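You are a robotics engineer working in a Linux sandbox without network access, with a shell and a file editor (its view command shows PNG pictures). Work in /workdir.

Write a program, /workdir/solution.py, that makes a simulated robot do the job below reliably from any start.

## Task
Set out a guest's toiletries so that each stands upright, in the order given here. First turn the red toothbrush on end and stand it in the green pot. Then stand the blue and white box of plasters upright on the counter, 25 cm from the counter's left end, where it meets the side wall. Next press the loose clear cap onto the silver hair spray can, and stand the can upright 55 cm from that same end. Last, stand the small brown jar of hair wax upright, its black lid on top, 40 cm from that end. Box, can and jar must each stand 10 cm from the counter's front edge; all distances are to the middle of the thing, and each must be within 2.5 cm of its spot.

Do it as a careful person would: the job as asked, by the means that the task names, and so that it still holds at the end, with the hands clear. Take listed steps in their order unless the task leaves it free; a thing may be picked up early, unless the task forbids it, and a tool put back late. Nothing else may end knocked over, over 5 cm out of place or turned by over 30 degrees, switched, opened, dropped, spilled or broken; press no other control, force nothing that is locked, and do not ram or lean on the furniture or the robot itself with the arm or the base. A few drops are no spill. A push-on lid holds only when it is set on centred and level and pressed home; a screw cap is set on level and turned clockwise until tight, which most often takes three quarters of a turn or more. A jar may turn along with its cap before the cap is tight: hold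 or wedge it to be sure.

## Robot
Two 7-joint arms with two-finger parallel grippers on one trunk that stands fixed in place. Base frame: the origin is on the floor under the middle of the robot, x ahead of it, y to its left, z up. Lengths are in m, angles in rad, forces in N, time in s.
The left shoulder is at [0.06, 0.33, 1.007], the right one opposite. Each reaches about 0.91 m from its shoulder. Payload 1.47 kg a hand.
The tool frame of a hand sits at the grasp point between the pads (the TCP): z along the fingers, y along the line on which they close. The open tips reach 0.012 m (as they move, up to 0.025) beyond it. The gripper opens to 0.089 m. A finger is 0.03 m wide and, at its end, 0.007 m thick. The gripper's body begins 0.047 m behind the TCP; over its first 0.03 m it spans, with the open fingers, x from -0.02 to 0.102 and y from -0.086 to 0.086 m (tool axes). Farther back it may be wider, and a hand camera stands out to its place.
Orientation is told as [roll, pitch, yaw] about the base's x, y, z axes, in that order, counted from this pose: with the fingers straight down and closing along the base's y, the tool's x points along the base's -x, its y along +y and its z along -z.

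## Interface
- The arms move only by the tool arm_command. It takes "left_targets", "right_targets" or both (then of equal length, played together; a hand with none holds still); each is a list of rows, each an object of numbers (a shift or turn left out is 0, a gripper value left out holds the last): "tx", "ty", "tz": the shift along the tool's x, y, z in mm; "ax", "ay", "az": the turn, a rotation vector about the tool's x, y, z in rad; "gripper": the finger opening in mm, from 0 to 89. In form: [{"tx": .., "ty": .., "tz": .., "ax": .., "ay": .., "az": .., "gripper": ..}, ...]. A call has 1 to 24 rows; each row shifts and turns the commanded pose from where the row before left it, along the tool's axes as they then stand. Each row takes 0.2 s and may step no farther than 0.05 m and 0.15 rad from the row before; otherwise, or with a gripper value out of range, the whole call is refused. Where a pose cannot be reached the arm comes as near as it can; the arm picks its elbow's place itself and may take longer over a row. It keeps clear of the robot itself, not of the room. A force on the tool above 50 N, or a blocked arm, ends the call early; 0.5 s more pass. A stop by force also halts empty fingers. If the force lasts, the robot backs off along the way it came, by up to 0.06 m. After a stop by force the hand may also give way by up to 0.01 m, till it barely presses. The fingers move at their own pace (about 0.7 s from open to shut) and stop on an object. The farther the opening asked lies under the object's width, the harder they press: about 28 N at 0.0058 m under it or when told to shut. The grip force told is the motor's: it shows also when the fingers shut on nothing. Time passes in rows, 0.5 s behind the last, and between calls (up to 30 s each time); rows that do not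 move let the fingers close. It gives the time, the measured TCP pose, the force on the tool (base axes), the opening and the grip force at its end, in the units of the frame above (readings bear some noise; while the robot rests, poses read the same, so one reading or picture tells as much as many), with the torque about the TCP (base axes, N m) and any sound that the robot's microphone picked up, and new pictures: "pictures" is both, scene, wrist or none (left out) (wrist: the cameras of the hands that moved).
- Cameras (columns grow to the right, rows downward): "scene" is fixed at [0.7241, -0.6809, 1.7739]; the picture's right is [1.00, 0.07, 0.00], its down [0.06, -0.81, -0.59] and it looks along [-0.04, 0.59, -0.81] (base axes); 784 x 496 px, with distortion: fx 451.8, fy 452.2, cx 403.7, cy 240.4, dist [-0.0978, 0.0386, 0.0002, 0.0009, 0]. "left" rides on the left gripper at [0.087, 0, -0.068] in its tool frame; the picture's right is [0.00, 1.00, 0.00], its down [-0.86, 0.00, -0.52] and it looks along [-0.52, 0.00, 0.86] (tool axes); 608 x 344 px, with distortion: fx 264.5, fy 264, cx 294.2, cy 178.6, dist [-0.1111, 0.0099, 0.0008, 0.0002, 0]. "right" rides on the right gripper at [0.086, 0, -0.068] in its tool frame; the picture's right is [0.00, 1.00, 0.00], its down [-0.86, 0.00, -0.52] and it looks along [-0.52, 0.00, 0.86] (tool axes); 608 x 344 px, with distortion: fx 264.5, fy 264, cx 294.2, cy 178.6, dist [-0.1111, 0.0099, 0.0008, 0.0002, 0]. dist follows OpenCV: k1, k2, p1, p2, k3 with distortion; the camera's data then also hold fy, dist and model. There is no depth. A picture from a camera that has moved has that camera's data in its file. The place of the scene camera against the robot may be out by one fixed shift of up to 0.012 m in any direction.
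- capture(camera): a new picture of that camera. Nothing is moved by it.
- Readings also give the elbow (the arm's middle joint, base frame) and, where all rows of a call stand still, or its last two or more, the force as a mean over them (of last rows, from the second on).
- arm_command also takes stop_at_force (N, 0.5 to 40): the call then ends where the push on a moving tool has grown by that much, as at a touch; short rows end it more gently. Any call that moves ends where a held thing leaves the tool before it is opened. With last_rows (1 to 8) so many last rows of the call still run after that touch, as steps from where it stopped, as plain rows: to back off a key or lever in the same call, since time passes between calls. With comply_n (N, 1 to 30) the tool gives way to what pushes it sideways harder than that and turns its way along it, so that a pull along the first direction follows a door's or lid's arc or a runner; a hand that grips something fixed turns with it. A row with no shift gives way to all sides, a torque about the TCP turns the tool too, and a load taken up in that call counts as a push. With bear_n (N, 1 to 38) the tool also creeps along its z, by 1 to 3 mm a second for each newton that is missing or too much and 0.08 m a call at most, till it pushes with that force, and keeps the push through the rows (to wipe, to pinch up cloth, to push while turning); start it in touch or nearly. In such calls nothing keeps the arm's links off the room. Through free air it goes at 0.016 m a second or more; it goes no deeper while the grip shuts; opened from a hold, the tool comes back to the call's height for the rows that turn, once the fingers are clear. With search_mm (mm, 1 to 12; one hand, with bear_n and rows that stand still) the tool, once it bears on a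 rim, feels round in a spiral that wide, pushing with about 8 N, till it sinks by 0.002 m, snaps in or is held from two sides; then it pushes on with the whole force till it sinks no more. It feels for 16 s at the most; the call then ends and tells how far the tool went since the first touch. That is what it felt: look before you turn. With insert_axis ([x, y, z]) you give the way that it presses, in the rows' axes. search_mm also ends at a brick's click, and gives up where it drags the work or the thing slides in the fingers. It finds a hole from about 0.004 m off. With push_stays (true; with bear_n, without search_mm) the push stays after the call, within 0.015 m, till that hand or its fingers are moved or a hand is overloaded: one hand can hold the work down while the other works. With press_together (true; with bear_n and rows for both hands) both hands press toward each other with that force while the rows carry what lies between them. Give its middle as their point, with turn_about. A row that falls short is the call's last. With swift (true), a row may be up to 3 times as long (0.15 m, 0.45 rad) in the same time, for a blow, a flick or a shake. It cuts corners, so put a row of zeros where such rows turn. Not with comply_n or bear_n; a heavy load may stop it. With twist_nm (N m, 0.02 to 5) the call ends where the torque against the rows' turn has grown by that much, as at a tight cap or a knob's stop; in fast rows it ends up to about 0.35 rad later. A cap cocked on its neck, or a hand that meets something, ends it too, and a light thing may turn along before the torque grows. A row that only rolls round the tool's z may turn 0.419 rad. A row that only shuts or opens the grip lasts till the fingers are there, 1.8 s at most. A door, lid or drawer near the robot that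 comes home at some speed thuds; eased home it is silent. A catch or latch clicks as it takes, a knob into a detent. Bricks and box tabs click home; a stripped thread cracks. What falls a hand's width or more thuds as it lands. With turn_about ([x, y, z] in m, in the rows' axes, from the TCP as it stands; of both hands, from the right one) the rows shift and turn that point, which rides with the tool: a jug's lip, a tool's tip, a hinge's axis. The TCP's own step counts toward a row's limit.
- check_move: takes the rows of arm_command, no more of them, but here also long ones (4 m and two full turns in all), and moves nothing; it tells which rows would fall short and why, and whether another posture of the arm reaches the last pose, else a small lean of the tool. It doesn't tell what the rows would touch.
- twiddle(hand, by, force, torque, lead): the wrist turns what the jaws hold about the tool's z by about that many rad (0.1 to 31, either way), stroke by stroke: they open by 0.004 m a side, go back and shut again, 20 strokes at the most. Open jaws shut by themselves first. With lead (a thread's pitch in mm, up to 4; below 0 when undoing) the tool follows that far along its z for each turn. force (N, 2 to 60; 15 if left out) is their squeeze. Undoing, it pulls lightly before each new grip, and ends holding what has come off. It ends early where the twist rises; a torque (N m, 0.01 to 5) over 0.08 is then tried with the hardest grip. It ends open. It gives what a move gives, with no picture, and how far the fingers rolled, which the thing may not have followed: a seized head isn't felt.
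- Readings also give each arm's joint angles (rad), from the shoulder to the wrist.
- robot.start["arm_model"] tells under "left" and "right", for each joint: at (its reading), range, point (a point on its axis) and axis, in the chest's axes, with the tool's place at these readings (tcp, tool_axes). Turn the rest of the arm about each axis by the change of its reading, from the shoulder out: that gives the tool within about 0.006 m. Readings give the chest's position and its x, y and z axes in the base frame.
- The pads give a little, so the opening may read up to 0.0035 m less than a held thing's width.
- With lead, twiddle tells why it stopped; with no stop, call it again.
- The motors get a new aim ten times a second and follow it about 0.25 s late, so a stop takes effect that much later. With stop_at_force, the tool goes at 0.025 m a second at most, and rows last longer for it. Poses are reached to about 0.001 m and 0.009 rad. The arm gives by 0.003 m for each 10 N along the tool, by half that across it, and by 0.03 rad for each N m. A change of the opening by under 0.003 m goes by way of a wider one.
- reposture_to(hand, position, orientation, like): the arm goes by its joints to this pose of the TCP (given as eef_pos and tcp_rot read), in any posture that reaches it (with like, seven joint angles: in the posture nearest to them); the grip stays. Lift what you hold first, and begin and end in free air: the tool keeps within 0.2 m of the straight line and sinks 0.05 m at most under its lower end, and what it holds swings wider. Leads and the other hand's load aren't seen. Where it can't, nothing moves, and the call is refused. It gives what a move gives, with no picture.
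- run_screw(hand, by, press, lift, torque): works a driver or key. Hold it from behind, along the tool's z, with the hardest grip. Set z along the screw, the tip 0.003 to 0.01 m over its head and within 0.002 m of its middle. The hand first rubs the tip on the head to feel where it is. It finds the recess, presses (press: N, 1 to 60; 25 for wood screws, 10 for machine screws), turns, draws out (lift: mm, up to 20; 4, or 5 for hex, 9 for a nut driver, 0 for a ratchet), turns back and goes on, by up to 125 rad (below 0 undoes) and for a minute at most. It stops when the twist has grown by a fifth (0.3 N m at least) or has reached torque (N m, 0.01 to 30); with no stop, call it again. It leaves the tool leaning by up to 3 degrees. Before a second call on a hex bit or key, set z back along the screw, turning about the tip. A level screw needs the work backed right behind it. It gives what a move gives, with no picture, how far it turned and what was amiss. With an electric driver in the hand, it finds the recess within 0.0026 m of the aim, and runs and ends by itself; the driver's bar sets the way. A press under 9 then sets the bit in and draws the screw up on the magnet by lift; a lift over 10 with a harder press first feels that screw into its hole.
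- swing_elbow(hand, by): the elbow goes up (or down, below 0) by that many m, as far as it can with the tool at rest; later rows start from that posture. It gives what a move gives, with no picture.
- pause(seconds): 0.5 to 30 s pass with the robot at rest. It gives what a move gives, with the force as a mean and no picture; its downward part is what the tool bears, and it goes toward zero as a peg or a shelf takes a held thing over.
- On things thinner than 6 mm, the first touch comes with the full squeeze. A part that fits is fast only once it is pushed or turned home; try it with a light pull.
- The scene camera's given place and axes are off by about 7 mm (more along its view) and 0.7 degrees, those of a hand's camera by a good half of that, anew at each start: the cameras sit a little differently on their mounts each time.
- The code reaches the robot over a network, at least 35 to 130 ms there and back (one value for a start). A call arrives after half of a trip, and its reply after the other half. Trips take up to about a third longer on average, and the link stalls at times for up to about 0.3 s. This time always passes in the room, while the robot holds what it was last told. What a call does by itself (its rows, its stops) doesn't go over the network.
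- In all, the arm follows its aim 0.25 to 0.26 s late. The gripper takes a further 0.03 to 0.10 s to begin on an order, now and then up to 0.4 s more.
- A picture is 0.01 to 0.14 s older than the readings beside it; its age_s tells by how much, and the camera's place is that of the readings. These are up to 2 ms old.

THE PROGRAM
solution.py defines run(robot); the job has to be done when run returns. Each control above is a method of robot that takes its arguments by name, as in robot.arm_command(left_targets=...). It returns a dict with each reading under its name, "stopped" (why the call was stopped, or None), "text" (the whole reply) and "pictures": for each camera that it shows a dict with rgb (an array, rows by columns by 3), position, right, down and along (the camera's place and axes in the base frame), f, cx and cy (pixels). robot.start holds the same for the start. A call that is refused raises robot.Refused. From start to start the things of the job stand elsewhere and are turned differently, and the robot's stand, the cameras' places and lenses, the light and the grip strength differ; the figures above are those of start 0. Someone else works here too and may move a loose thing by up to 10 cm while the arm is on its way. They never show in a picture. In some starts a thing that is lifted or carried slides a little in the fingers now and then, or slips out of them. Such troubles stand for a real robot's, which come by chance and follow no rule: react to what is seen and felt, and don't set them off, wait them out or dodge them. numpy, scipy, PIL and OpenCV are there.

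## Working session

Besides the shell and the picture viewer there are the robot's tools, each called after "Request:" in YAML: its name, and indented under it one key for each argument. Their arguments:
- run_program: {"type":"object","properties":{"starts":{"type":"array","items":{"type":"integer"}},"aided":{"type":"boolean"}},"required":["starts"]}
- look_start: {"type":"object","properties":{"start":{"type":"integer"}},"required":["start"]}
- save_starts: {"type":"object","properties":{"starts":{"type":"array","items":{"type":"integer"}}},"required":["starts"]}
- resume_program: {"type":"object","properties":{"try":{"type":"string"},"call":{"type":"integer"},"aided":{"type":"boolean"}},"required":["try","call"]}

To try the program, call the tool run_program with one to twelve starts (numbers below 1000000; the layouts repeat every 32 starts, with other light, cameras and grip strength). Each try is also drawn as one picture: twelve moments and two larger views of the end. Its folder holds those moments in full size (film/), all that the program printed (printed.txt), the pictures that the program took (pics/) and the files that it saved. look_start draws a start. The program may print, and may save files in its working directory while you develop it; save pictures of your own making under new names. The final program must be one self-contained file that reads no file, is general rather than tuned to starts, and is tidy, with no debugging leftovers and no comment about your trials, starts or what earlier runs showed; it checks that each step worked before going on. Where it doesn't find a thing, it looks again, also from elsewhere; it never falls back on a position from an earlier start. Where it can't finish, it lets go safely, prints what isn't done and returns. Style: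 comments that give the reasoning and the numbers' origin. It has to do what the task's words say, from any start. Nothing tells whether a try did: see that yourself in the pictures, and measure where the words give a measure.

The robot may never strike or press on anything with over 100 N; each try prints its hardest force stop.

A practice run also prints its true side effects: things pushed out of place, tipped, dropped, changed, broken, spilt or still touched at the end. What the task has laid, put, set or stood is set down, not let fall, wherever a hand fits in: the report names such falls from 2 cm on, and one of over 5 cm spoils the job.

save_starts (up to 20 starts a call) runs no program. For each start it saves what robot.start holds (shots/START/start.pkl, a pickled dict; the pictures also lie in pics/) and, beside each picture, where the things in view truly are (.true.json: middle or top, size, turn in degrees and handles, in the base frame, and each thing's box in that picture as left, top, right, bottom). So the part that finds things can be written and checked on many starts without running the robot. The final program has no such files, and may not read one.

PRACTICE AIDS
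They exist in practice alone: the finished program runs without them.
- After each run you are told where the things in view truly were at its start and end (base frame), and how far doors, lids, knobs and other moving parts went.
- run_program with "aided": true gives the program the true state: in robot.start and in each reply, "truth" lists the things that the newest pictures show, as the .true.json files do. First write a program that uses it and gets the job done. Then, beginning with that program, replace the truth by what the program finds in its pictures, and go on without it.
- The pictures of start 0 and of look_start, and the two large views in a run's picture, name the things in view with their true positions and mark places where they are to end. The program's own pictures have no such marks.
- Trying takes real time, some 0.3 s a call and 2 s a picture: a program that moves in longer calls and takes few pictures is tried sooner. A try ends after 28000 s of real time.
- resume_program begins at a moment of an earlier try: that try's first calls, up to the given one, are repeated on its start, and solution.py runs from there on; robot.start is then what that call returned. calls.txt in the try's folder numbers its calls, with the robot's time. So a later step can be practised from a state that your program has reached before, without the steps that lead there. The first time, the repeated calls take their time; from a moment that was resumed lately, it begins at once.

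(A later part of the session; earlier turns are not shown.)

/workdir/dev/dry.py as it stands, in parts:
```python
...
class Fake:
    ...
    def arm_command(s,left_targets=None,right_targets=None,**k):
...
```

```bash
cd /workdir/runs; grep -v ' fit n=' 021_start7/log.txt | cut -c1-220 | tail -50; echo; grep -n 'FORCED' -A28 021_start0/log.txt | cut -c1-200 | grep -v 'fit n=[0-9] ' | tail -40; grep END 021_start0/log.txt
```

```text
[  0    0.0]    calib [89.9, -1.9, -70.2, -5.0] 0.61
[  0    0.0]     view right 2 [0.36, -0.14, 1.24, 3.14, -0.0, 0.0]
[  0    0.0]    calib [90.5, -6.3, -65.6, 5.5] 0.52
[  0    0.0]    counter [429.6, 486.0] -0.011 0.24 true [430.0, 480.0]
[  3    9.1]   straightened right [0.31, -0.41, -0.26, 2.06, -0.15, 0.98, 0.09] -> [-0.08, -0.39, 0.04, 2.06, 0.04, 0.97, -0.05] [-0.1, -1.0, 0.0, -1.4, 1.0, -1.8]
[  3    9.1]     view right 2 [0.53, -0.34, 1.16, -0.0, 0.5, -0.0]
[  7   17.8]   straightened left [0.73, -0.05, -0.06, 1.7, -0.34, 1.11, 0.76] -> [0.31, -0.06, 0.34, 1.71, -0.31, 1.1, 0.74] [-0.9, -0.4, 0.0, -3.7, -1.0, 3.5]
[  7   17.8]     view left 3 [0.53, 0.04, 1.16, 6.28, 0.5, 0.0]
[  9   20.4]     view left 4 [0.53, 0.26, 1.16, 6.68, 0.5, 0.0]
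[ 10   20.4]    counter [433.4, 484.0] -0.006 0.31 true [430.0, 480.0]
[ 11   38.3] plan_pick right brush [0.5, -0.39, 0.84, 1.21, 0.0, 0.0] 3.1s
[ 13   46.1]     view right 5 [0.5, -0.39, 1.08, 1.21, 0.0, 0.0]
[ 14   46.1]     view left 6 [0.36, 0.28, 1.21, 8.18, -0.52, 0.0]
[ 16   49.0]     view right 7 [0.5, -0.39, 0.89, 1.21, 0.0, 0.0]
[ 17   49.0]     view left 8 [0.36, 0.28, 1.21, 8.18, -0.52, 0.0]
[ 19   54.2]     view left 9 [0.52, -0.11, 1.08, 7.85, -0.33, 0.0]
[ 20   54.2] !! TROUBLE the brush has moved
[ 21   58.0] plan_pick right brush [0.54, -0.3, 0.84, 1.19, 0.17, 0.0] 3.1s
[ 23   64.7]     view right 10 [0.54, -0.3, 1.08, 1.19, 0.17, 0.0]
[ 24   64.7]     view left 11 [0.36, 0.22, 1.21, 8.21, -0.48, 0.0]
[ 26   67.7]     view right 12 [0.54, -0.3, 0.89, 1.19, 0.17, 0.0]
[ 27   67.7]     view left 13 [0.36, 0.22, 1.21, 8.21, -0.48, 0.0]
[ 30   73.0]    feel 4 False short of aim [-0.1, 0.3, 0.3] F [0.1, -0.8, 0.5] gap 0.0247
[ 30   73.0]     view right 14 [0.54, -0.31, 0.85, 1.18, 0.17, 0.0]
[ 33   75.8]    feel 2 True short of aim [0.3, 0.2, 6.8] F [0.0, 0.4, 0.1] gap 0.0155
[ 35   77.7]   holding brush 0.0091 err [-0.7, -1.5, -1.0] tilt 1 yaw -112.0
[ 38   87.6]   !! toothbrush moved [0.64, -0.33, 1.012] -> [0.962, -0.401, 0.719] tilt 78 yaw -49.0->-19.0 hands [0.99 0.48]
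[ 38   87.6]   !! stop: stopped in row 8 (right hand): the held thing left the tool; the commanded pose is now the measured one
[ 39   88.4]   !! toothbrush moved [0.962, -0.401, 0.719] -> [0.957, -0.442, 0.711] tilt 99 yaw -19.0->-17.0 hands [1.02 0.49]
[ 40   89.5]   let go brush [667.2, -342.2, 1034.9] up [0.15, -0.09, 0.98] x [0.85, -0.5, -0.17] err [-289.8, 99.8, 323.9] tilt 99 yaw -17.0
[ 40   89.5] !! TROUBLE the brush slipped out of the fingers
[ 40   89.5] !! find missing {'brush'}
[ 42   96.8]     view right 15 [0.53, -0.24, 1.16, 0.0, 0.5, 0.0]
[ 45  100.5]   straightened right [0.07, -0.34, -0.29, 2.0, 0.02, 0.99, -0.24] -> [-0.23, -0.32, -0.05, 2.0, 0.14, 0.99, -0.33] [0.4, -0.6, 0.1, 4.6, -3.0, -1.8]
[ 45  100.5]     view right 16 [0.53, -0.44, 1.16, 0.0, 0.5, -0.0]
[ 46  100.5]       inpot s=0.00 brush [676.3, -359.1, 905.7] up [-0.19, -0.43, 0.88] x [-0.0, 0.9, 0.44] err [-280.7, 82.9, 194.7] tilt 99 yaw -17.0
[ 47  104.9]     view right 17 [0.6, -0.34, 1.16, 0.0, 0.5, 0.0]
[ 48  104.9]       inpot s=0.00 brush [675.3, -356.2, 916.5] up [-0.09, 0.06, 0.99] x [0.0, 1.0, -0.06] err [-281.7, 85.8, 205.5] tilt 99 yaw -17.0
[ 49  109.9]     view right 18 [0.43, -0.34, 1.16, 0.0, 0.5, 0.0]
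[ 50  109.9]       inpot s=0.00 brush [676.6, -327.3, 903.2] up [0.1, 0.51, 0.86] x [0.0, 0.86, -0.51] err [-280.4, 114.7, 192.2] tilt 99 yaw -17.0
[ 52  121.8]     view left 19 [0.59, -0.04, 1.16, 6.28, 0.5, 0.0]
[ 53  121.8]       inpot s=0.00 brush [678.5, -310.0, 916.0] up [0.02, -0.14, 0.99] x [-0.0, 0.99, 0.14] err [-278.5, 132.0, 205.0] tilt 99 yaw -17.0
[ 54  128.7]     view right 20 [0.59, -0.64, 1.16, 0.0, 0.5, 0.0]
[ 55  128.7]       inpot s=0.01 brush [681.0, -331.4, 915.5] up [-0.0, -0.18, 0.98] x [-0.0, 0.98, 0.18] err [-276.0, 110.6, 204.5] tilt 99 yaw -17.0
[ 55  128.7] END pot [647.9, -331.5, 866.0] up [0.0, 0.0, 1.0] x [1.0, 0.0, 0.0] err [0.9, -1.5, 0.0] tilt 0 yaw -77.0
[ 55  128.7] END jar [630.8, 80.0, 852.0] up [0.0, 0.0, 1.0] x [1.0, 0.0, 0.0] err [0.8, -0.0, 2.0] tilt 0 yaw -90.0
[ 55  128.7] END box [569.6, 359.4, 868.5] up [0.0, 0.0, 1.0] x [0.77, -0.64, 0.0] err [1.6, -0.6, 0.5] tilt 0 yaw -40.0
[ 55  128.7] END can [463.5, -47.7, 918.5] up [0.0, 0.0, 1.0] x [1.0, 0.0, 0.0] err [-0.5, -0.7, 8.5] tilt 0 yaw 118.0
[ 55  128.7] END cap [631.6, 179.9, 846.0] up [0.0, 0.0, 1.0] x [1.0, 0.0, 0.0] err [1.6, -0.1, 0.0] tilt 0 yaw -90.0
[ 55  128.7] END brush [667.2, -342.2, 1034.9] up [0.15, -0.09, 0.98] x [0.85, -0.5, -0.17] err [-289.8, 99.8, 323.9] tilt 99 yaw -17.0

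123:[ 77  180.5] !! FORCED DROP ('cap', 'top', 0, 0) [0.64, -0.11, 1.09, 5.76, 0.42, 0.0]
124-[ 79  183.1]    load 0.11
125-[ 82  187.4]   let go cap [639.1, -110.6, 1113.3] up [0.01, -0.0, 1.0] x [-0.5, -0.86, 0.0] err [7.1, 1.4, 107.3] tilt 22 yaw 158.0
126-[ 82  187.4] !! TROUBLE the cap slipped out of the fingers
127-[ 82  187.4] !! find missing {'cap'}
128-[ 83  189.7]     view left 29 [0.53, -0.07, 1.16, 6.28, 0.5, 0.0]
129-[ 86  199.3]     view right 30 [0.53, -0.21, 1.16, 0.0, 0.5, 0.0]
132-[ 87  199.3]       fit n=1328 v=2 d=0.46 s=0.07 cap [671.0, -46.4, 846.0] up [0.0, 0.0, 1.0] x [1.0, 0.0, 0.0] err [39.0, 65.6, -160.0] tilt 22 yaw 158.0
133-[ 87  199.3]       fit n=4320 v=2 d=0.60 s=0.03 cap [814.4, 148.6, 846.0] up [0.0, 0.0, 1.0] x [1.0, 0.0, 0.0] err [182.4, 260.6, -160.0] tilt 22 yaw 158.0
134-[ 87  199.3]       fit n=1328 v=2 d=0.47 s=0.10 cap [681.9, -33.3, 842.0] up [-1.0, 0.04, 0.0] x [-0.0, 0.0, -1.0] err [49.9, 78.7, -164.0] tilt 22 yaw 158.0
135-[ 87  199.3]       fit n=4320 v=2 d=0.61 s=0.07 cap [848.4, 137.3, 842.0] up [0.59, -0.8, 0.0] x [0.0, -0.0, -1.0] err [216.4, 249.3, -164.0] tilt 22 yaw 158.0
136-[ 89  210.9]     view left 31 [0.55, -0.11, 1.16, 6.28, 0.5, 0.0]
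139-[ 90  210.9]       fit n=1328 v=2 d=0.43 s=0.08 cap [671.6, -46.5, 846.0] up [0.0, 0.0, 1.0] x [1.0, 0.0, 0.0] err [39.6, 65.5, -160.0] tilt 22 yaw 158.0
140-[ 90  210.9]       fit n=4320 v=2 d=0.55 s=0.04 cap [829.2, 150.8, 846.0] up [0.0, 0.0, 1.0] x [1.0, 0.0, 0.0] err [197.2, 262.8, -160.0] tilt 22 yaw 158.0
141-[ 90  210.9]       fit n=1328 v=2 d=0.44 s=0.11 cap [682.7, -33.3, 842.0] up [-1.0, 0.04, 0.0] x [-0.0, 0.0, -1.0] err [50.7, 78.7, -164.0] tilt 22 yaw 158.0
142-[ 90  210.9]       fit n=4320 v=2 d=0.54 s=0.05 cap [832.0, 131.3, 842.0] up [0.98, 0.18, 0.0] x [0.0, 0.0, -1.0] err [200.0, 243.3, -164.0] tilt 22 yaw 158.0
143-[ 91  215.0]     view left 32 [0.43, -0.11, 1.16, 6.28, 0.5, 0.0]
146-[ 92  215.0]       fit n=1328 v=2 d=0.47 s=0.07 cap [685.4, -105.8, 846.0] up [0.0, 0.0, 1.0] x [1.0, 0.0, 0.0] err [53.4, 6.2, -160.0] tilt 22 yaw 158.0
147-[ 92  215.0]       fit n=4320 v=2 d=0.75 s=0.08 cap [669.9, -703.6, 846.0] up [0.0, 0.0, 1.0] x [1.0, 0.0, 0.0] err [37.9, -591.6, -160.0] tilt 22 yaw 158.0
148-[ 92  215.0]       fit n=1328 v=2 d=0.53 s=0.10 cap [731.7, 60.1, 842.0] up [-0.71, -0.71, 0.0] x [-0.0, -0.0, -1.0] err [99.7, 172.1, -164.0] tilt 22 yaw 158.0
149-[ 92  215.0]       fit n=4320 v=2 d=0.61 s=0.09 cap [833.2, 131.3, 842.0] up [-0.99, -0.15, 0.0] x [-0.0, -0.0, -1.0] err [201.2, 243.3, -164.0] tilt 22 yaw 158.0
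150-[ 93  220.5]     view left 33 [0.59, 0.19, 1.16, 6.28, 0.5, 0.0]
[ 95  227.9] END pot [517.7, -435.7, 866.0] up [0.0, 0.0, 1.0] x [1.0, 0.0, 0.0] err [-3.3, -0.7, 0.0] tilt 0 yaw 84.0
[ 95  227.9] END jar [628.3, 78.6, 852.0] up [0.0, 0.0, 1.0] x [1.0, 0.0, 0.0] err [-1.7, -1.4, 2.0] tilt 0 yaw -90.0
[ 95  227.9] END can [642.3, -109.6, 918.5] up [0.0, 0.0, 1.0] x [1.0, 0.0, 0.0] err [-2.7, 1.4, 8.5] tilt 0 yaw -167.0
[ 95  227.9] END brush [515.5, -465.3, 914.9] up [0.01, -0.21, 0.98] x [-0.0, 0.98, 0.21] err [-2.5, -4.3, -1.1] tilt 77 yaw -87.0
[ 95  227.9] END box [524.4, 233.6, 868.5] up [0.0, 0.0, 1.0] x [0.25, -0.97, -0.0] err [-0.6, -1.4, 0.5] tilt 0 yaw -75.0
[ 95  227.9] END cap [801.9, 143.4, 842.0] up [0.04, -1.0, 0.0] x [0.0, -0.0, -1.0] err [169.9, 255.4, -164.0] tilt 22 yaw 158.0
```

View /workdir/runs/021_start7/film.png

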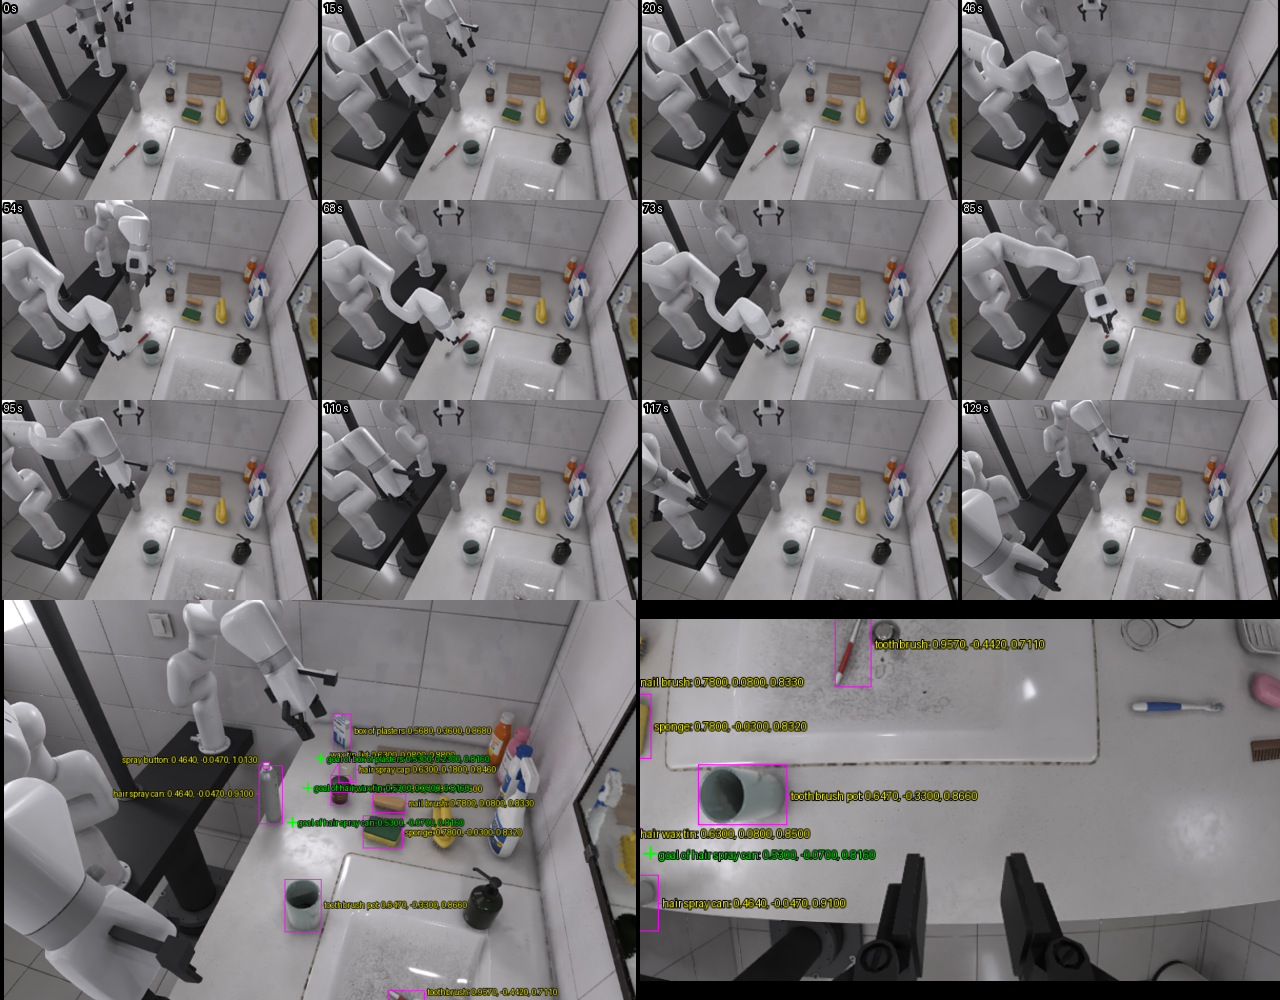

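```bash
cd /workdir/runs; sed -n 33,42p 021_start7/calls.txt | cut -c1-330; ls 021_start7 021_start7/film; echo; grep -l 'left the tool' */log.txt | while read f; do if ! grep -q FORCED $f; then echo $f; grep -B3 -A6 'left the tool' $f | grep -v 'fit n=' | cut -c1-200 | head -12; fi; done | head -120; ls -d */ | wc -l
```

```text
33 75.8 s arm_command
34 76.5 s arm_command
35 77.7 s arm_command
36 80.0 s arm_command
37 85.3 s arm_command
38 87.6 s arm_command
39 88.4 s arm_command
40 89.5 s arm_command
41 95.0 s arm_command
42 96.8 s arm_command
021_start7:
calls.txt
film
film.png
log.pkl
log.txt
pics
printed.txt
solution.py

021_start7/film:
00_0s.png
01_15s.png
02_20s.png
03_46s.png
04_54s.png
05_68s.png
06_73s.png
07_85s.png
08_95s.png
09_110s.png
10_117s.png
11_129s.png

006_start5/log.txt
brush grasp [ 0.43 -0.26  0.84  2.84 -0.17  0.  ] end [ 0.45 -0.1   0.96  2.09  1.4   0.  ] cost 4.7 3.9 clear 0.056 plan s 3.1
    around brush brush [0.474, -0.273, 0.824] tilt 11 yaw 163.0 [0.815, 0.834] (array([-37.,   2.,  30.]), 0.0002, 22.4)
  !! call 15 stop: stopped in row 3 (right hand): the held thing left the tool; the commanded pose is now the measured one
    lifted brush brush [0.474, -0.275, 0.824] tilt 0 yaw 163.0 [0.816, 0.833] (array([-37.,   1.,  36.]), 0.0002, 22.6)
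    carried brush brush [0.474, -0.275, 0.824] tilt 0 yaw 163.0 [0.816, 0.833] (array([-37.,   1.,  36.]), 0.0002, 22.6)
  carry stopped stopped in row 3 (right hand): the held thing left the tool; the commanded pose is now the measured one
    dropped brush brush [0.474, -0.275, 0.824] tilt 0 yaw 163.0 [0.816, 0.833] 
gave up
007_start40/log.txt
    around brush brush [0.448, -0.154, 0.824] tilt 3 yaw 25.0 [0.816, 0.833] (array([-37.,   0.,  27.]), 0.0089, 28.2)
    lifted brush brush [0.448, -0.154, 0.842] tilt 3 yaw 25.0 [0.833, 0.851] (array([-37.,  -0.,  27.]), 0.0089, 27.4)
    carried brush brush [0.542, -0.417, 1.035] tilt 90 yaw 92.0 [0.94, 1.13] (array([-34.,   0.,  27.]), 0.0079, 28.8)
  !! call 24 stop: stopped in row 24 (right hand): the held thing left the tool; the commanded pose is now the measured one
  touch False [ 1.1  0.3 19.6]
    released brush [0.553, -0.433, 0.905] tilt 57 yaw -50.0 [0.82, 0.989] (array([-65.,  -0.,  52.]), 0.0307, 0.1)
    after brush brush [0.553, -0.433, 0.905] tilt 57 yaw -50.0 [0.82, 0.989] 
box grasp [0.54 0.31 0.91 5.59 0.   0.  ] end [0.48 0.23 0.91 4.71 0.   0.  ] cost 0.8 0.3 clear 0.048 plan s 2.4
    around box box [0.542, 0.31, 0.869] tilt 0 yaw -40.0 [0.816, 0.921] (array([ 2.,  0., 42.]), 0.0248, 25.9)
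    lifted box box [0.542, 0.31, 0.883] tilt 0 yaw -40.0 [0.831, 0.936] (array([ 2.,  0., 43.]), 0.0248, 25.9)
009_start41/log.txt
[ 76  140.4] !! TROUBLE the pot is not where it was
[ 77  146.1]   !! toothbrush moved [0.631, -0.349, 1.029] -> [0.56, -0.284, 0.823] tilt 96 yaw 33.0->60.0 hands [0.71 0.25]
[ 77  146.1]   !! stop: stopped in row 12 (right hand): the held thing left the tool; the commanded pose is now the measured one
[ 77  146.1]    heard: thud
[ 79  148.1]   let go brush [534.4, -315.0, 1028.8] up [0.38, 0.53, 0.75] x [0.45, 0.61, -0.66] err [-25.6, -31.0, 205.8] tilt 96 yaw 60.0
[ 79  148.1] !! TROUBLE the brush slipped out of the fingers
[ 79  148.1] !! find missing {'brush', 'pot'}
[ 80  151.5]     view right 32 [0.53, -0.24, 1.16, 0.0, 0.5, 0.0]
[ 82  154.0]     view right 33 [0.53, -0.44, 1.16, 0.0, 0.5, 0.0]
--
[232  419.9]     view right 94 [0.47, -0.39, 0.85, -0.58, 0.35, 0.0]
[234  421.6]    feel 2 True short of aim [0.0, -0.0, 6.6] F [0.9, -0.6, 0.6] gap 0.0237
010_start33/log.txt
[157  208.9]    feel 2 True short of aim [1.1, -0.1, 11.0] F [-0.1, -0.9, -0.2] gap 0.0298
[159  210.9]     view right 45 [0.47, -0.39, 0.84, -1.47, 0.0, 0.0]
[161  212.8]     view right 46 [0.47, -0.39, 0.86, -1.47, 0.0, 0.0]
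[163  213.7]   !! stop: stopped in row 1 (right hand): the held thing left the tool; the commanded pose is now the measured one
[166  217.1] END pot [524.3, -306.6, 866.0] up [0.0, 0.0, 1.0] x [1.0, 0.0, 0.0] err [-0.7, -3.6, 0.0] tilt 0 yaw 18.0
[166  217.1] END jar [580.4, 80.1, 852.0] up [0.0, 0.0, 1.0] x [1.0, 0.0, 0.0] err [0.4, 0.1, 2.0] tilt 0 yaw -90.0
[166  217.1] END box [410.1, 427.4, 868.5] up [0.0, 0.0, 1.0] x [0.76, -0.65, 0.0] err [1.1, 0.4, 0.5] tilt 0 yaw -40.0
[166  217.1] END can [552.6, -12.6, 918.5] up [0.0, 0.0, 1.0] x [1.0, 0.0, 0.0] err [0.6, -0.6, 8.5] tilt 0 yaw -64.0
[166  217.1] END cap [581.1, 179.7, 846.0] up [0.0, 0.0, 1.0] x [1.0, 0.0, 0.0] err [1.1, -0.3, 0.0] tilt 0 yaw -90.0
[166  217.1] END brush [470.0, -483.2, 823.0] up [-0.11, 0.99, 0.0] x [-0.0, 0.0, -1.0] err [-10.0, -11.2, -1.0] tilt 0 yaw 97.0
015_start66/log.txt
[ 21   54.0]    feel 2 True short of aim [-0.4, 0.0, 6.9] F [1.0, -0.5, 0.4] gap 0.0157
[ 23   55.9]   holding brush 0.0103 err [7.3, 2.8, -1.0] tilt 0 yaw -159.0
[ 25   60.9]   !! toothbrush moved [0.51, -0.401, 0.838] -> [0.482, -0.363, 0.824] tilt 0 yaw -160.0->-155.0 hands [0.76 0.17]
[ 25   60.9]   !! stop: stopped in row 11 (right hand): the held thing left the tool; the commanded pose is now the measured one
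[ 27   63.0]   let go brush [528.1, -294.7, 963.0] up [-0.94, -0.34, -0.0] x [0.0, 0.0, -1.0] err [46.1, 68.3, 139.0] tilt 0 yaw -155.0
[ 27   63.0] !! TROUBLE the brush slipped out of the fingers
[ 27   63.0] !! find missing {'brush'}
[ 28   65.9]     view right 10 [0.48, -0.19, 1.16, -0.0, 0.5, 0.0]
[ 30   68.5]     view right 11 [0.48, -0.39, 1.16, 0.0, 0.5, 0.0]
021_start7/log.txt
[ 33   75.8]    feel 2 True short of aim [0.3, 0.2, 6.8] F [0.0, 0.4, 0.1] gap 0.0155
[ 35   77.7]   holding brush 0.0091 err [-0.7, -1.5, -1.0] tilt 1 yaw -112.0
[ 38   87.6]   !! toothbrush moved [0.64, -0.33, 1.012] -> [0.962, -0.401, 0.719] tilt 78 yaw -49.0->-19.0 hands [0.99 0.48]
[ 38   87.6]   !! stop: stopped in row 8 (right hand): the held thing left the tool; the commanded pose is now the measured one
[ 39   88.4]   !! toothbrush moved [0.962, -0.401, 0.719] -> [0.957, -0.442, 0.711] tilt 99 yaw -19.0->-17.0 hands [1.02 0.49]
[ 40   89.5]   let go brush [667.2, -342.2, 1034.9] up [0.15, -0.09, 0.98] x [0.85, -0.5, -0.17] err [-289.8, 99.8, 323.9] tilt 99 yaw -17.0
[ 40   89.5] !! TROUBLE the brush slipped out of the fingers
[ 40   89.5] !! find missing {'brush'}
[ 42   96.8]     view right 15 [0.53, -0.24, 1.16, 0.0, 0.5, 0.0]
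[ 45  100.5]   straightened right [0.07, -0.34, -0.29, 2.0, 0.02, 0.99, -0.24] -> [-0.23, -0.32, -0.05, 2.0, 0.14, 0.99, -0.33] [0.4, -0.6, 0.1, 4.6, -3.0, -1.8]
88
```

```bash
cd /workdir; cat > solution.py <<'E'
import numpy as np
from scipy.spatial.transform import Rotation as R
def run(robot):
    s=robot.start
    print(s['text'][:900])
    p=np.array(s['right_eef_pos']); A=R.from_euler('xyz',s['right_tcp_rot']).as_matrix()@np.diag([-1.,1,-1])
    r=robot.capture(camera='right')
    for t in r['truth']:
        if 'toothbrush' in t['name']: print(t, 'in tool', 'centre' in t and np.round((np.array(t['centre'])-p)@A*1000))
    robot.capture(camera='left'); robot.capture(camera='scene')
E
```

```text
(no output)
```

Request:
resume_program:
  try: "021_start7"
  call: 37
  aided: true

```text
start 7: the program ran to its end; ended at 84 s after 3 calls; force stops 0; side effects: none; picture: runs/022_start7/film.png
truly, at the start (base frame, m): toothbrush middle [0.518, -0.35, 0.824], turned -113.0 degrees; toothbrush pot top [0.647, -0.33, 0.822], turned -77.0 degrees; box of plasters middle [0.568, 0.36, 0.868], turned -40.0 degrees; short counter top [0.815, 0.17, 0.816], turned -90.0 degrees; hair spray can middle [0.464, -0.047, 0.91], turned 118.0 degrees; hair wax tin middle [0.63, 0.08, 0.85], turned -90.0 degrees; spray button middle [0.464, -0.047, 1.013], slid to -0.0 (shut 0.0, open 0.003); wax tin lid middle [0.63, 0.08, 0.88], turned -90.0 degrees
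truly, at the end (base frame, m): toothbrush middle [0.554, -0.269, 0.824], turned -112.0 degrees; toothbrush pot top [0.647, -0.33, 0.822], turned -77.0 degrees; box of plasters middle [0.568, 0.36, 0.868], turned -40.0 degrees; short counter top [0.815, 0.17, 0.816], turned -90.0 degrees; hair spray can middle [0.464, -0.047, 0.91], turned 118.0 degrees; hair wax tin middle [0.63, 0.08, 0.85], turned -90.0 degrees; toothbrush pot middle [0.647, -0.33, 0.866], turned -77.0 degrees; spray button middle [0.464, -0.047, 1.013], slid to -0.0 (shut 0.0, open 0.003); sponge middle [0.78, -0.03, 0.832]; soap pump middle [1.032, -0.226, 0.959], slid to -0.0 (shut 0.0, open 0.015); wax tin lid middle [0.63, 0.08, 0.88], turned -90.0 degrees; hand wash bottle middle [1.039, -0.232, 0.878], turned -90.0 degrees
truly, parts that move: spray button slides from 0 (shut) to 3 (open) mm: -0 at the start, -0 to -0 on the way, -0 at the end; left cupboard door turns from 0 (shut) to 95 (open) degrees: 0 at the start, 0 to 0 on the way, 0 at the end; soap pump slides from 0 (shut) to 15 (open) mm: -0 at the start, -0 to -0 on the way, -0 at the end
t: 84.2
left_eef_pos: [0.3589, 0.2187, 1.2115]
left_tcp_rot: [0.002, -0.483, -1.217]
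left_force: [-0.5, 0.7, 0.9]
left_wrist_torque: [-0.01, 0.04, 0.0]
left_finger_gap: 0.0887
left_finger_force: 0.1
left_joint angles: [-0.108, -0.654, 0.065, 2.018, 0.499, 1.613, 1.936]
left_elbow: [-0.0722, 0.3102, 1.2716]
right_eef_pos: [0.6404, -0.3312, 1.0498]
right_tcp_rot: [0.0, -0.894, -0.866]
right_force: [0.5, 0.3, -0.5]
right_wrist_torque: [-0.01, 0.0, -0.03]
right_finger_gap: 0.0
right_finger_force: 20.6
right_joint angles: [0.307, 0.065, -0.084, 1.974, -1.044, 0.918, -1.457]
right_elbow: [0.1294, -0.3129, 1.2952]
right joints allow a turn about the tool's z of: [4.538, -1.571]
chest position: [0.0001, 0.0, 1.007]
chest axes: [[1.0, -0.0001, -0.0001], [0.0001, 1.0, 0.0], [0.0001, 0.0, 1.0]]
{'name': 'toothbrush', 'centre': [0.554, -0.269, 0.824], 'size': [0.19, 0.015, 0.017], 'yaw': -112.0, 'tilt': 11, 'foot_top_z': [0.815, 0.834], 'handles': [[0.568, -0.234, 0.82]]} in tool [241. -26.  61.]
{'name': 'toothbrush pot', 'top': [0.647, -0.33, 0.822], 'size': [0.056, 0.056], 'yaw': -77.0} in tool False
{'name': 'toothbrush pot', 'centre': [0.647, -0.33, 0.866], 'size': [0.078, 0.076, 0.1], 'yaw': -77.0, 'tilt': 0, 'foot_top_z': [0.816, 0.916]} in tool [141.   6. 118.]
```

Request:
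resume_program:
  try: "021_start7"
  call: 36
  aided: true

```text
start 7: the program ran to its end; ended at 79 s after 3 calls; force stops 0; side effects: none; picture: runs/023_start7/film.png
truly, at the start (base frame, m): toothbrush middle [0.518, -0.35, 0.824], turned -113.0 degrees; toothbrush pot top [0.647, -0.33, 0.822], turned -77.0 degrees; box of plasters middle [0.568, 0.36, 0.868], turned -40.0 degrees; short counter top [0.815, 0.17, 0.816], turned -90.0 degrees; hair spray can middle [0.464, -0.047, 0.91], turned 118.0 degrees; hair wax tin middle [0.63, 0.08, 0.85], turned -90.0 degrees; spray button middle [0.464, -0.047, 1.013], slid to -0.0 (shut 0.0, open 0.003); wax tin lid middle [0.63, 0.08, 0.88], turned -90.0 degrees
truly, at the end (base frame, m): toothbrush middle [0.554, -0.269, 0.824], turned -112.0 degrees; toothbrush pot top [0.647, -0.33, 0.822], turned -77.0 degrees; box of plasters middle [0.568, 0.36, 0.868], turned -40.0 degrees; short counter top [0.815, 0.17, 0.816], turned -90.0 degrees; hair spray can middle [0.464, -0.047, 0.91], turned 118.0 degrees; hair wax tin middle [0.63, 0.08, 0.85], turned -90.0 degrees; toothbrush pot middle [0.647, -0.33, 0.866], turned -77.0 degrees; spray button middle [0.464, -0.047, 1.013], slid to -0.0 (shut 0.0, open 0.003); sponge middle [0.78, -0.03, 0.832]; wax tin lid middle [0.63, 0.08, 0.88], turned -90.0 degrees; left cupboard door middle [0.459, -0.291, 0.443], turned to 0.0 degrees (shut 0.0, open 95.0)
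truly, parts that move: spray button slides from 0 (shut) to 3 (open) mm: -0 at the start, -0 to -0 on the way, -0 at the end; left cupboard door turns from 0 (shut) to 95 (open) degrees: 0 at the start, 0 to 0 on the way, 0 at the end
t: 78.8
left_eef_pos: [0.3587, 0.2188, 1.2115]
left_tcp_rot: [0.002, -0.483, -1.217]
left_force: [-0.7, 0.7, 0.9]
left_wrist_torque: [-0.01, 0.02, 0.0]
left_finger_gap: 0.0887
left_finger_force: 0.1
left_joint angles: [-0.108, -0.654, 0.065, 2.018, 0.499, 1.613, 1.936]
left_elbow: [-0.0722, 0.3102, 1.2716]
right_eef_pos: [0.5379, -0.3079, 0.8522]
right_tcp_rot: [0.002, 0.175, -1.96]
right_force: [0.5, 0.0, 0.3]
right_wrist_torque: [0.02, 0.02, -0.02]
right_finger_gap: 0.0
right_finger_force: 20.6
right_joint angles: [0.098, 0.152, -0.106, 2.236, 0.274, 0.707, -1.391]
right_elbow: [0.1564, -0.3259, 1.2882]
right joints allow a turn about the tool's z of: [4.538, -1.745]
chest position: [-0.0001, 0.0, 1.007]
chest axes: [[1.0, 0.0, 0.0001], [0.0, 1.0, 0.0], [-0.0001, 0.0, 1.0]]
stopped in row 3 (right hand): the held thing left the tool; the commanded pose is now the measured one
{'name': 'toothbrush', 'centre': [0.554, -0.269, 0.824], 'size': [0.19, 0.015, 0.017], 'yaw': -112.0, 'tilt': 11, 'foot_top_z': [0.815, 0.834], 'handles': [[0.568, -0.234, 0.82]]} in tool [37.  0. 35.]
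{'name': 'toothbrush pot', 'top': [0.647, -0.33, 0.822], 'size': [0.056, 0.056], 'yaw': -77.0} in tool False
{'name': 'toothbrush pot', 'centre': [0.647, -0.33, 0.866], 'size': [0.078, 0.076, 0.1], 'yaw': -77.0, 'tilt': 0, 'foot_top_z': [0.816, 0.916]} in tool [ 23. 109. -10.]
```

```bash
cd /workdir/runs; cat 022_start7/calls.txt | tail -8; grep -n "fit n=" 021_start7/log.txt | sed -n 14,60p | grep brush | cut -c1-220
```

```text
33 75.3 s arm_command
34 76.1 s arm_command
35 77.1 s arm_command
36 78.8 s arm_command
37 84.2 s arm_command
38 84.3 s capture
39 84.3 s capture
40 84.4 s capture
30:[ 18   49.0]       fit n=1 v=1 d=0.14 s=0.00 brush [521.2, -347.4, 823.0] up [-0.44, -0.9, 0.0] x [-0.0, -0.0, -1.0] err [-32.8, -78.4, -1.0] tilt 0 yaw -112.0
31:[ 18   49.0]       fit n=595 v=1 d=0.14 s=0.02 brush [554.5, -268.3, 823.0] up [-0.38, -0.92, 0.0] x [-0.0, -0.0, -1.0] err [0.5, 0.7, -1.0] tilt 0 yaw -112.0
34:[ 20   54.2]       fit n=1 v=1 d=0.46 s=0.00 brush [517.9, -360.7, 823.0] up [-0.36, -0.93, 0.0] x [-0.0, -0.0, -1.0] err [-36.1, -91.7, -1.0] tilt 0 yaw -112.0
35:[ 20   54.2]       fit n=595 v=1 d=0.39 s=0.41 brush [556.1, -259.8, 823.0] up [-0.37, -0.93, 0.0] x [-0.0, -0.0, -1.0] err [2.1, 9.2, -1.0] tilt 0 yaw -112.0
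44:[ 25   64.7]       fit n=1 v=1 d=0.34 s=0.54 brush [556.9, -261.9, 823.0] up [-0.38, -0.92, 0.0] x [-0.0, -0.0, -1.0] err [2.9, 7.1, -1.0] tilt 0 yaw -112.0
52:[ 28   67.7]       fit n=1 v=1 d=0.16 s=0.55 brush [556.7, -263.4, 823.0] up [-0.38, -0.92, 0.0] x [-0.0, -0.0, -1.0] err [2.7, 5.6, -1.0] tilt 0 yaw -112.0
53:[ 28   67.7]       fit n=49 v=1 d=0.16 s=0.63 brush [553.7, -270.7, 823.0] up [-0.38, -0.92, 0.0] x [-0.0, -0.0, -1.0] err [-0.3, -1.7, -1.0] tilt 0 yaw -112.0
56:[ 31   73.0]       fit n=1 v=1 d=0.11 s=0.56 brush [554.6, -268.6, 823.0] up [-0.39, -0.92, 0.0] x [-0.0, -0.0, -1.0] err [0.6, 0.4, -1.0] tilt 0 yaw -112.0
57:[ 31   73.0]       fit n=49 v=1 d=0.11 s=0.55 brush [553.9, -270.4, 823.0] up [-0.39, -0.92, 0.0] x [-0.0, -0.0, -1.0] err [-0.1, -1.4, -1.0] tilt 0 yaw -112.0
69:[ 46  100.5]       fit n=1457 v=2 d=0.51 s=0.08 brush [842.7, -386.2, 823.0] up [-0.96, 0.29, 0.0] x [-0.0, 0.0, -1.0] err [-114.3, 55.8, 112.0] tilt 99 yaw -17.0
70:[ 46  100.5]       fit n=4158 v=2 d=0.51 s=0.01 brush [845.4, -445.4, 823.0] up [-0.69, -0.73, 0.0] x [-0.0, -0.0, -1.0] err [-111.6, -3.4, 112.0] tilt 99 yaw -17.0
73:[ 48  104.9]       fit n=1457 v=2 d=0.48 s=0.06 brush [845.9, -402.9, 823.0] up [-0.96, 0.28, 0.0] x [-0.0, 0.0, -1.0] err [-111.1, 39.1, 112.0] tilt 99 yaw -17.0
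74:[ 48  104.9]       fit n=4158 v=2 d=0.73 s=0.01 brush [646.4, 244.4, 823.0] up [0.17, -0.99, 0.0] x [0.0, -0.0, -1.0] err [-310.6, 686.4, 112.0] tilt 99 yaw -17.0
77:[ 50  109.9]       fit n=1457 v=2 d=0.58 s=0.15 brush [847.3, -403.2, 823.0] up [-0.95, 0.32, 0.0] x [-0.0, 0.0, -1.0] err [-109.7, 38.8, 112.0] tilt 99 yaw -17.0
78:[ 50  109.9]       fit n=4158 v=2 d=0.57 s=0.02 brush [829.5, -453.2, 823.0] up [-0.57, -0.82, 0.0] x [-0.0, -0.0, -1.0] err [-127.5, -11.2, 112.0] tilt 99 yaw -17.0
81:[ 53  121.8]       fit n=1457 v=2 d=0.58 s=0.08 brush [843.5, -347.5, 823.0] up [-0.97, 0.25, 0.0] x [-0.0, 0.0, -1.0] err [-113.5, 94.5, 112.0] tilt 99 yaw -17.0
82:[ 53  121.8]       fit n=4158 v=2 d=0.47 s=0.01 brush [619.1, 119.9, 823.0] up [-0.26, 0.97, 0.0] x [-0.0, 0.0, -1.0] err [-337.9, 561.9, 112.0] tilt 99 yaw -17.0
85:[ 55  128.7]       fit n=1457 v=2 d=0.56 s=0.03 brush [851.6, -350.3, 823.0] up [-0.98, 0.22, 0.0] x [-0.0, 0.0, -1.0] err [-105.4, 91.7, 112.0] tilt 99 yaw -17.0
86:[ 55  128.7]       fit n=4158 v=2 d=0.51 s=0.03 brush [848.7, -463.4, 823.0] up [-0.93, 0.38, 0.0] x [-0.0, 0.0, -1.0] err [-108.3, -21.4, 112.0] tilt 99 yaw -17.0
```

```bash
cd /workdir; cat > solution.py <<'E'
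import numpy as np
from scipy.spatial.transform import Rotation as R
def show(tag,s):
    p=np.array(s['right_eef_pos']); A=R.from_euler('xyz',s['right_tcp_rot']).as_matrix()@np.diag([-1.,1,-1])
    b=[t for t in s.get('truth') or [] if t['name']=='toothbrush']
    print(tag,s['t'],p.tolist(),'gap',s['right_finger_gap'],s['right_finger_force'],s['right_force'],s['stopped'],b and (b[0]['centre'],b[0]['tilt'],b[0]['foot_top_z'],np.round((np.array(b[0]['centre'])-p)@A*1000).tolist()))
    return A
def run(robot):
    A=show('start',robot.start)
    robot.capture(camera='right')
    for k in range(8):
        d=A.T@np.array([0,0,2.5])
        show(k,robot.arm_command(right_targets=[dict(tx=d[0],ty=d[1],tz=d[2])]))
    robot.capture(camera='right')
E
```

```text
(no output)
```

Request:
resume_program:
  try: "021_start7"
  call: 35
  aided: true

```text
start 7: the program ran to its end; ended at 84 s after 10 calls; force stops 0; side effects: none; picture: runs/024_start7/film.png
truly, at the start (base frame, m): toothbrush middle [0.518, -0.35, 0.824], turned -113.0 degrees; toothbrush pot top [0.647, -0.33, 0.822], turned -77.0 degrees; box of plasters middle [0.568, 0.36, 0.868], turned -40.0 degrees; short counter top [0.815, 0.17, 0.816], turned -90.0 degrees; hair spray can middle [0.464, -0.047, 0.91], turned 118.0 degrees; hair wax tin middle [0.63, 0.08, 0.85], turned -90.0 degrees; spray button middle [0.464, -0.047, 1.013], slid to -0.0 (shut 0.0, open 0.003); wax tin lid middle [0.63, 0.08, 0.88], turned -90.0 degrees
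truly, at the end (base frame, m): toothbrush middle [0.554, -0.269, 0.824], turned -112.0 degrees; toothbrush pot top [0.647, -0.33, 0.822], turned -77.0 degrees; box of plasters middle [0.568, 0.36, 0.868], turned -40.0 degrees; short counter top [0.815, 0.17, 0.816], turned -90.0 degrees; hair spray can middle [0.464, -0.047, 0.91], turned 118.0 degrees; hair wax tin middle [0.63, 0.08, 0.85], turned -90.0 degrees; toothbrush pot middle [0.647, -0.33, 0.866], turned -77.0 degrees; spray button middle [0.464, -0.047, 1.013], slid to -0.0 (shut 0.0, open 0.003); sponge middle [0.78, -0.03, 0.832]; wax tin lid middle [0.63, 0.08, 0.88], turned -90.0 degrees; left cupboard door middle [0.459, -0.291, 0.443], turned to 0.0 degrees (shut 0.0, open 95.0)
truly, parts that move: spray button slides from 0 (shut) to 3 (open) mm: -0 at the start, -0 to -0 on the way, -0 at the end; left cupboard door turns from 0 (shut) to 95 (open) degrees: 0 at the start, 0 to 0 on the way, 0 at the end
start 77.1 [0.5395, -0.3078, 0.8473] gap 0.0002 19.6 [0.2, 0.5, 4.5] None ([0.555, -0.27, 0.824], 1, [0.816, 0.833], [36.0, -0.0, 30.0])
0 78.0 [0.539, -0.3077, 0.8474] gap 0.0002 19.8 [0.9, 1.0, 3.0] None ([0.554, -0.27, 0.824], 7, [0.815, 0.834], [36.0, -0.0, 30.0])
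1 78.9 [0.5381, -0.3078, 0.8479] gap 0.0002 20.7 [0.4, 0.4, 0.4] stopped in row 1 (right hand): the held thing left the tool; the commanded pose is now the measured one ([0.554, -0.269, 0.824], 11, [0.815, 0.834], [37.0, -0.0, 31.0])
2 79.7 [0.5381, -0.3079, 0.8499] gap 0.0002 21.1 [-0.5, 0.4, 0.3] None ([0.554, -0.269, 0.824], 11, [0.815, 0.834], [37.0, -0.0, 33.0])
3 80.5 [0.5381, -0.308, 0.8531] gap 0.0002 20.9 [-0.7, -1.1, -0.2] None ([0.554, -0.269, 0.824], 11, [0.815, 0.834], [36.0, -0.0, 36.0])
4 81.2 [0.5384, -0.3081, 0.8552] gap 0.0002 21.0 [-0.3, -0.2, -0.6] None ([0.554, -0.269, 0.824], 11, [0.815, 0.834], [36.0, -0.0, 38.0])
5 82.0 [0.5382, -0.308, 0.8577] gap 0.0002 20.8 [-0.3, -0.8, 0.1] None ([0.554, -0.269, 0.824], 11, [0.815, 0.834], [36.0, -0.0, 40.0])
6 82.8 [0.5381, -0.3079, 0.8599] gap 0.0002 20.9 [0.3, 0.5, 0.2] None ([0.554, -0.269, 0.824], 11, [0.815, 0.834], [35.0, -0.0, 43.0])
7 83.5 [0.538, -0.3081, 0.863] gap 0.0002 21.4 [0.0, -0.2, -0.8] None ([0.554, -0.269, 0.824], 11, [0.815, 0.834], [35.0, -0.0, 46.0])
```

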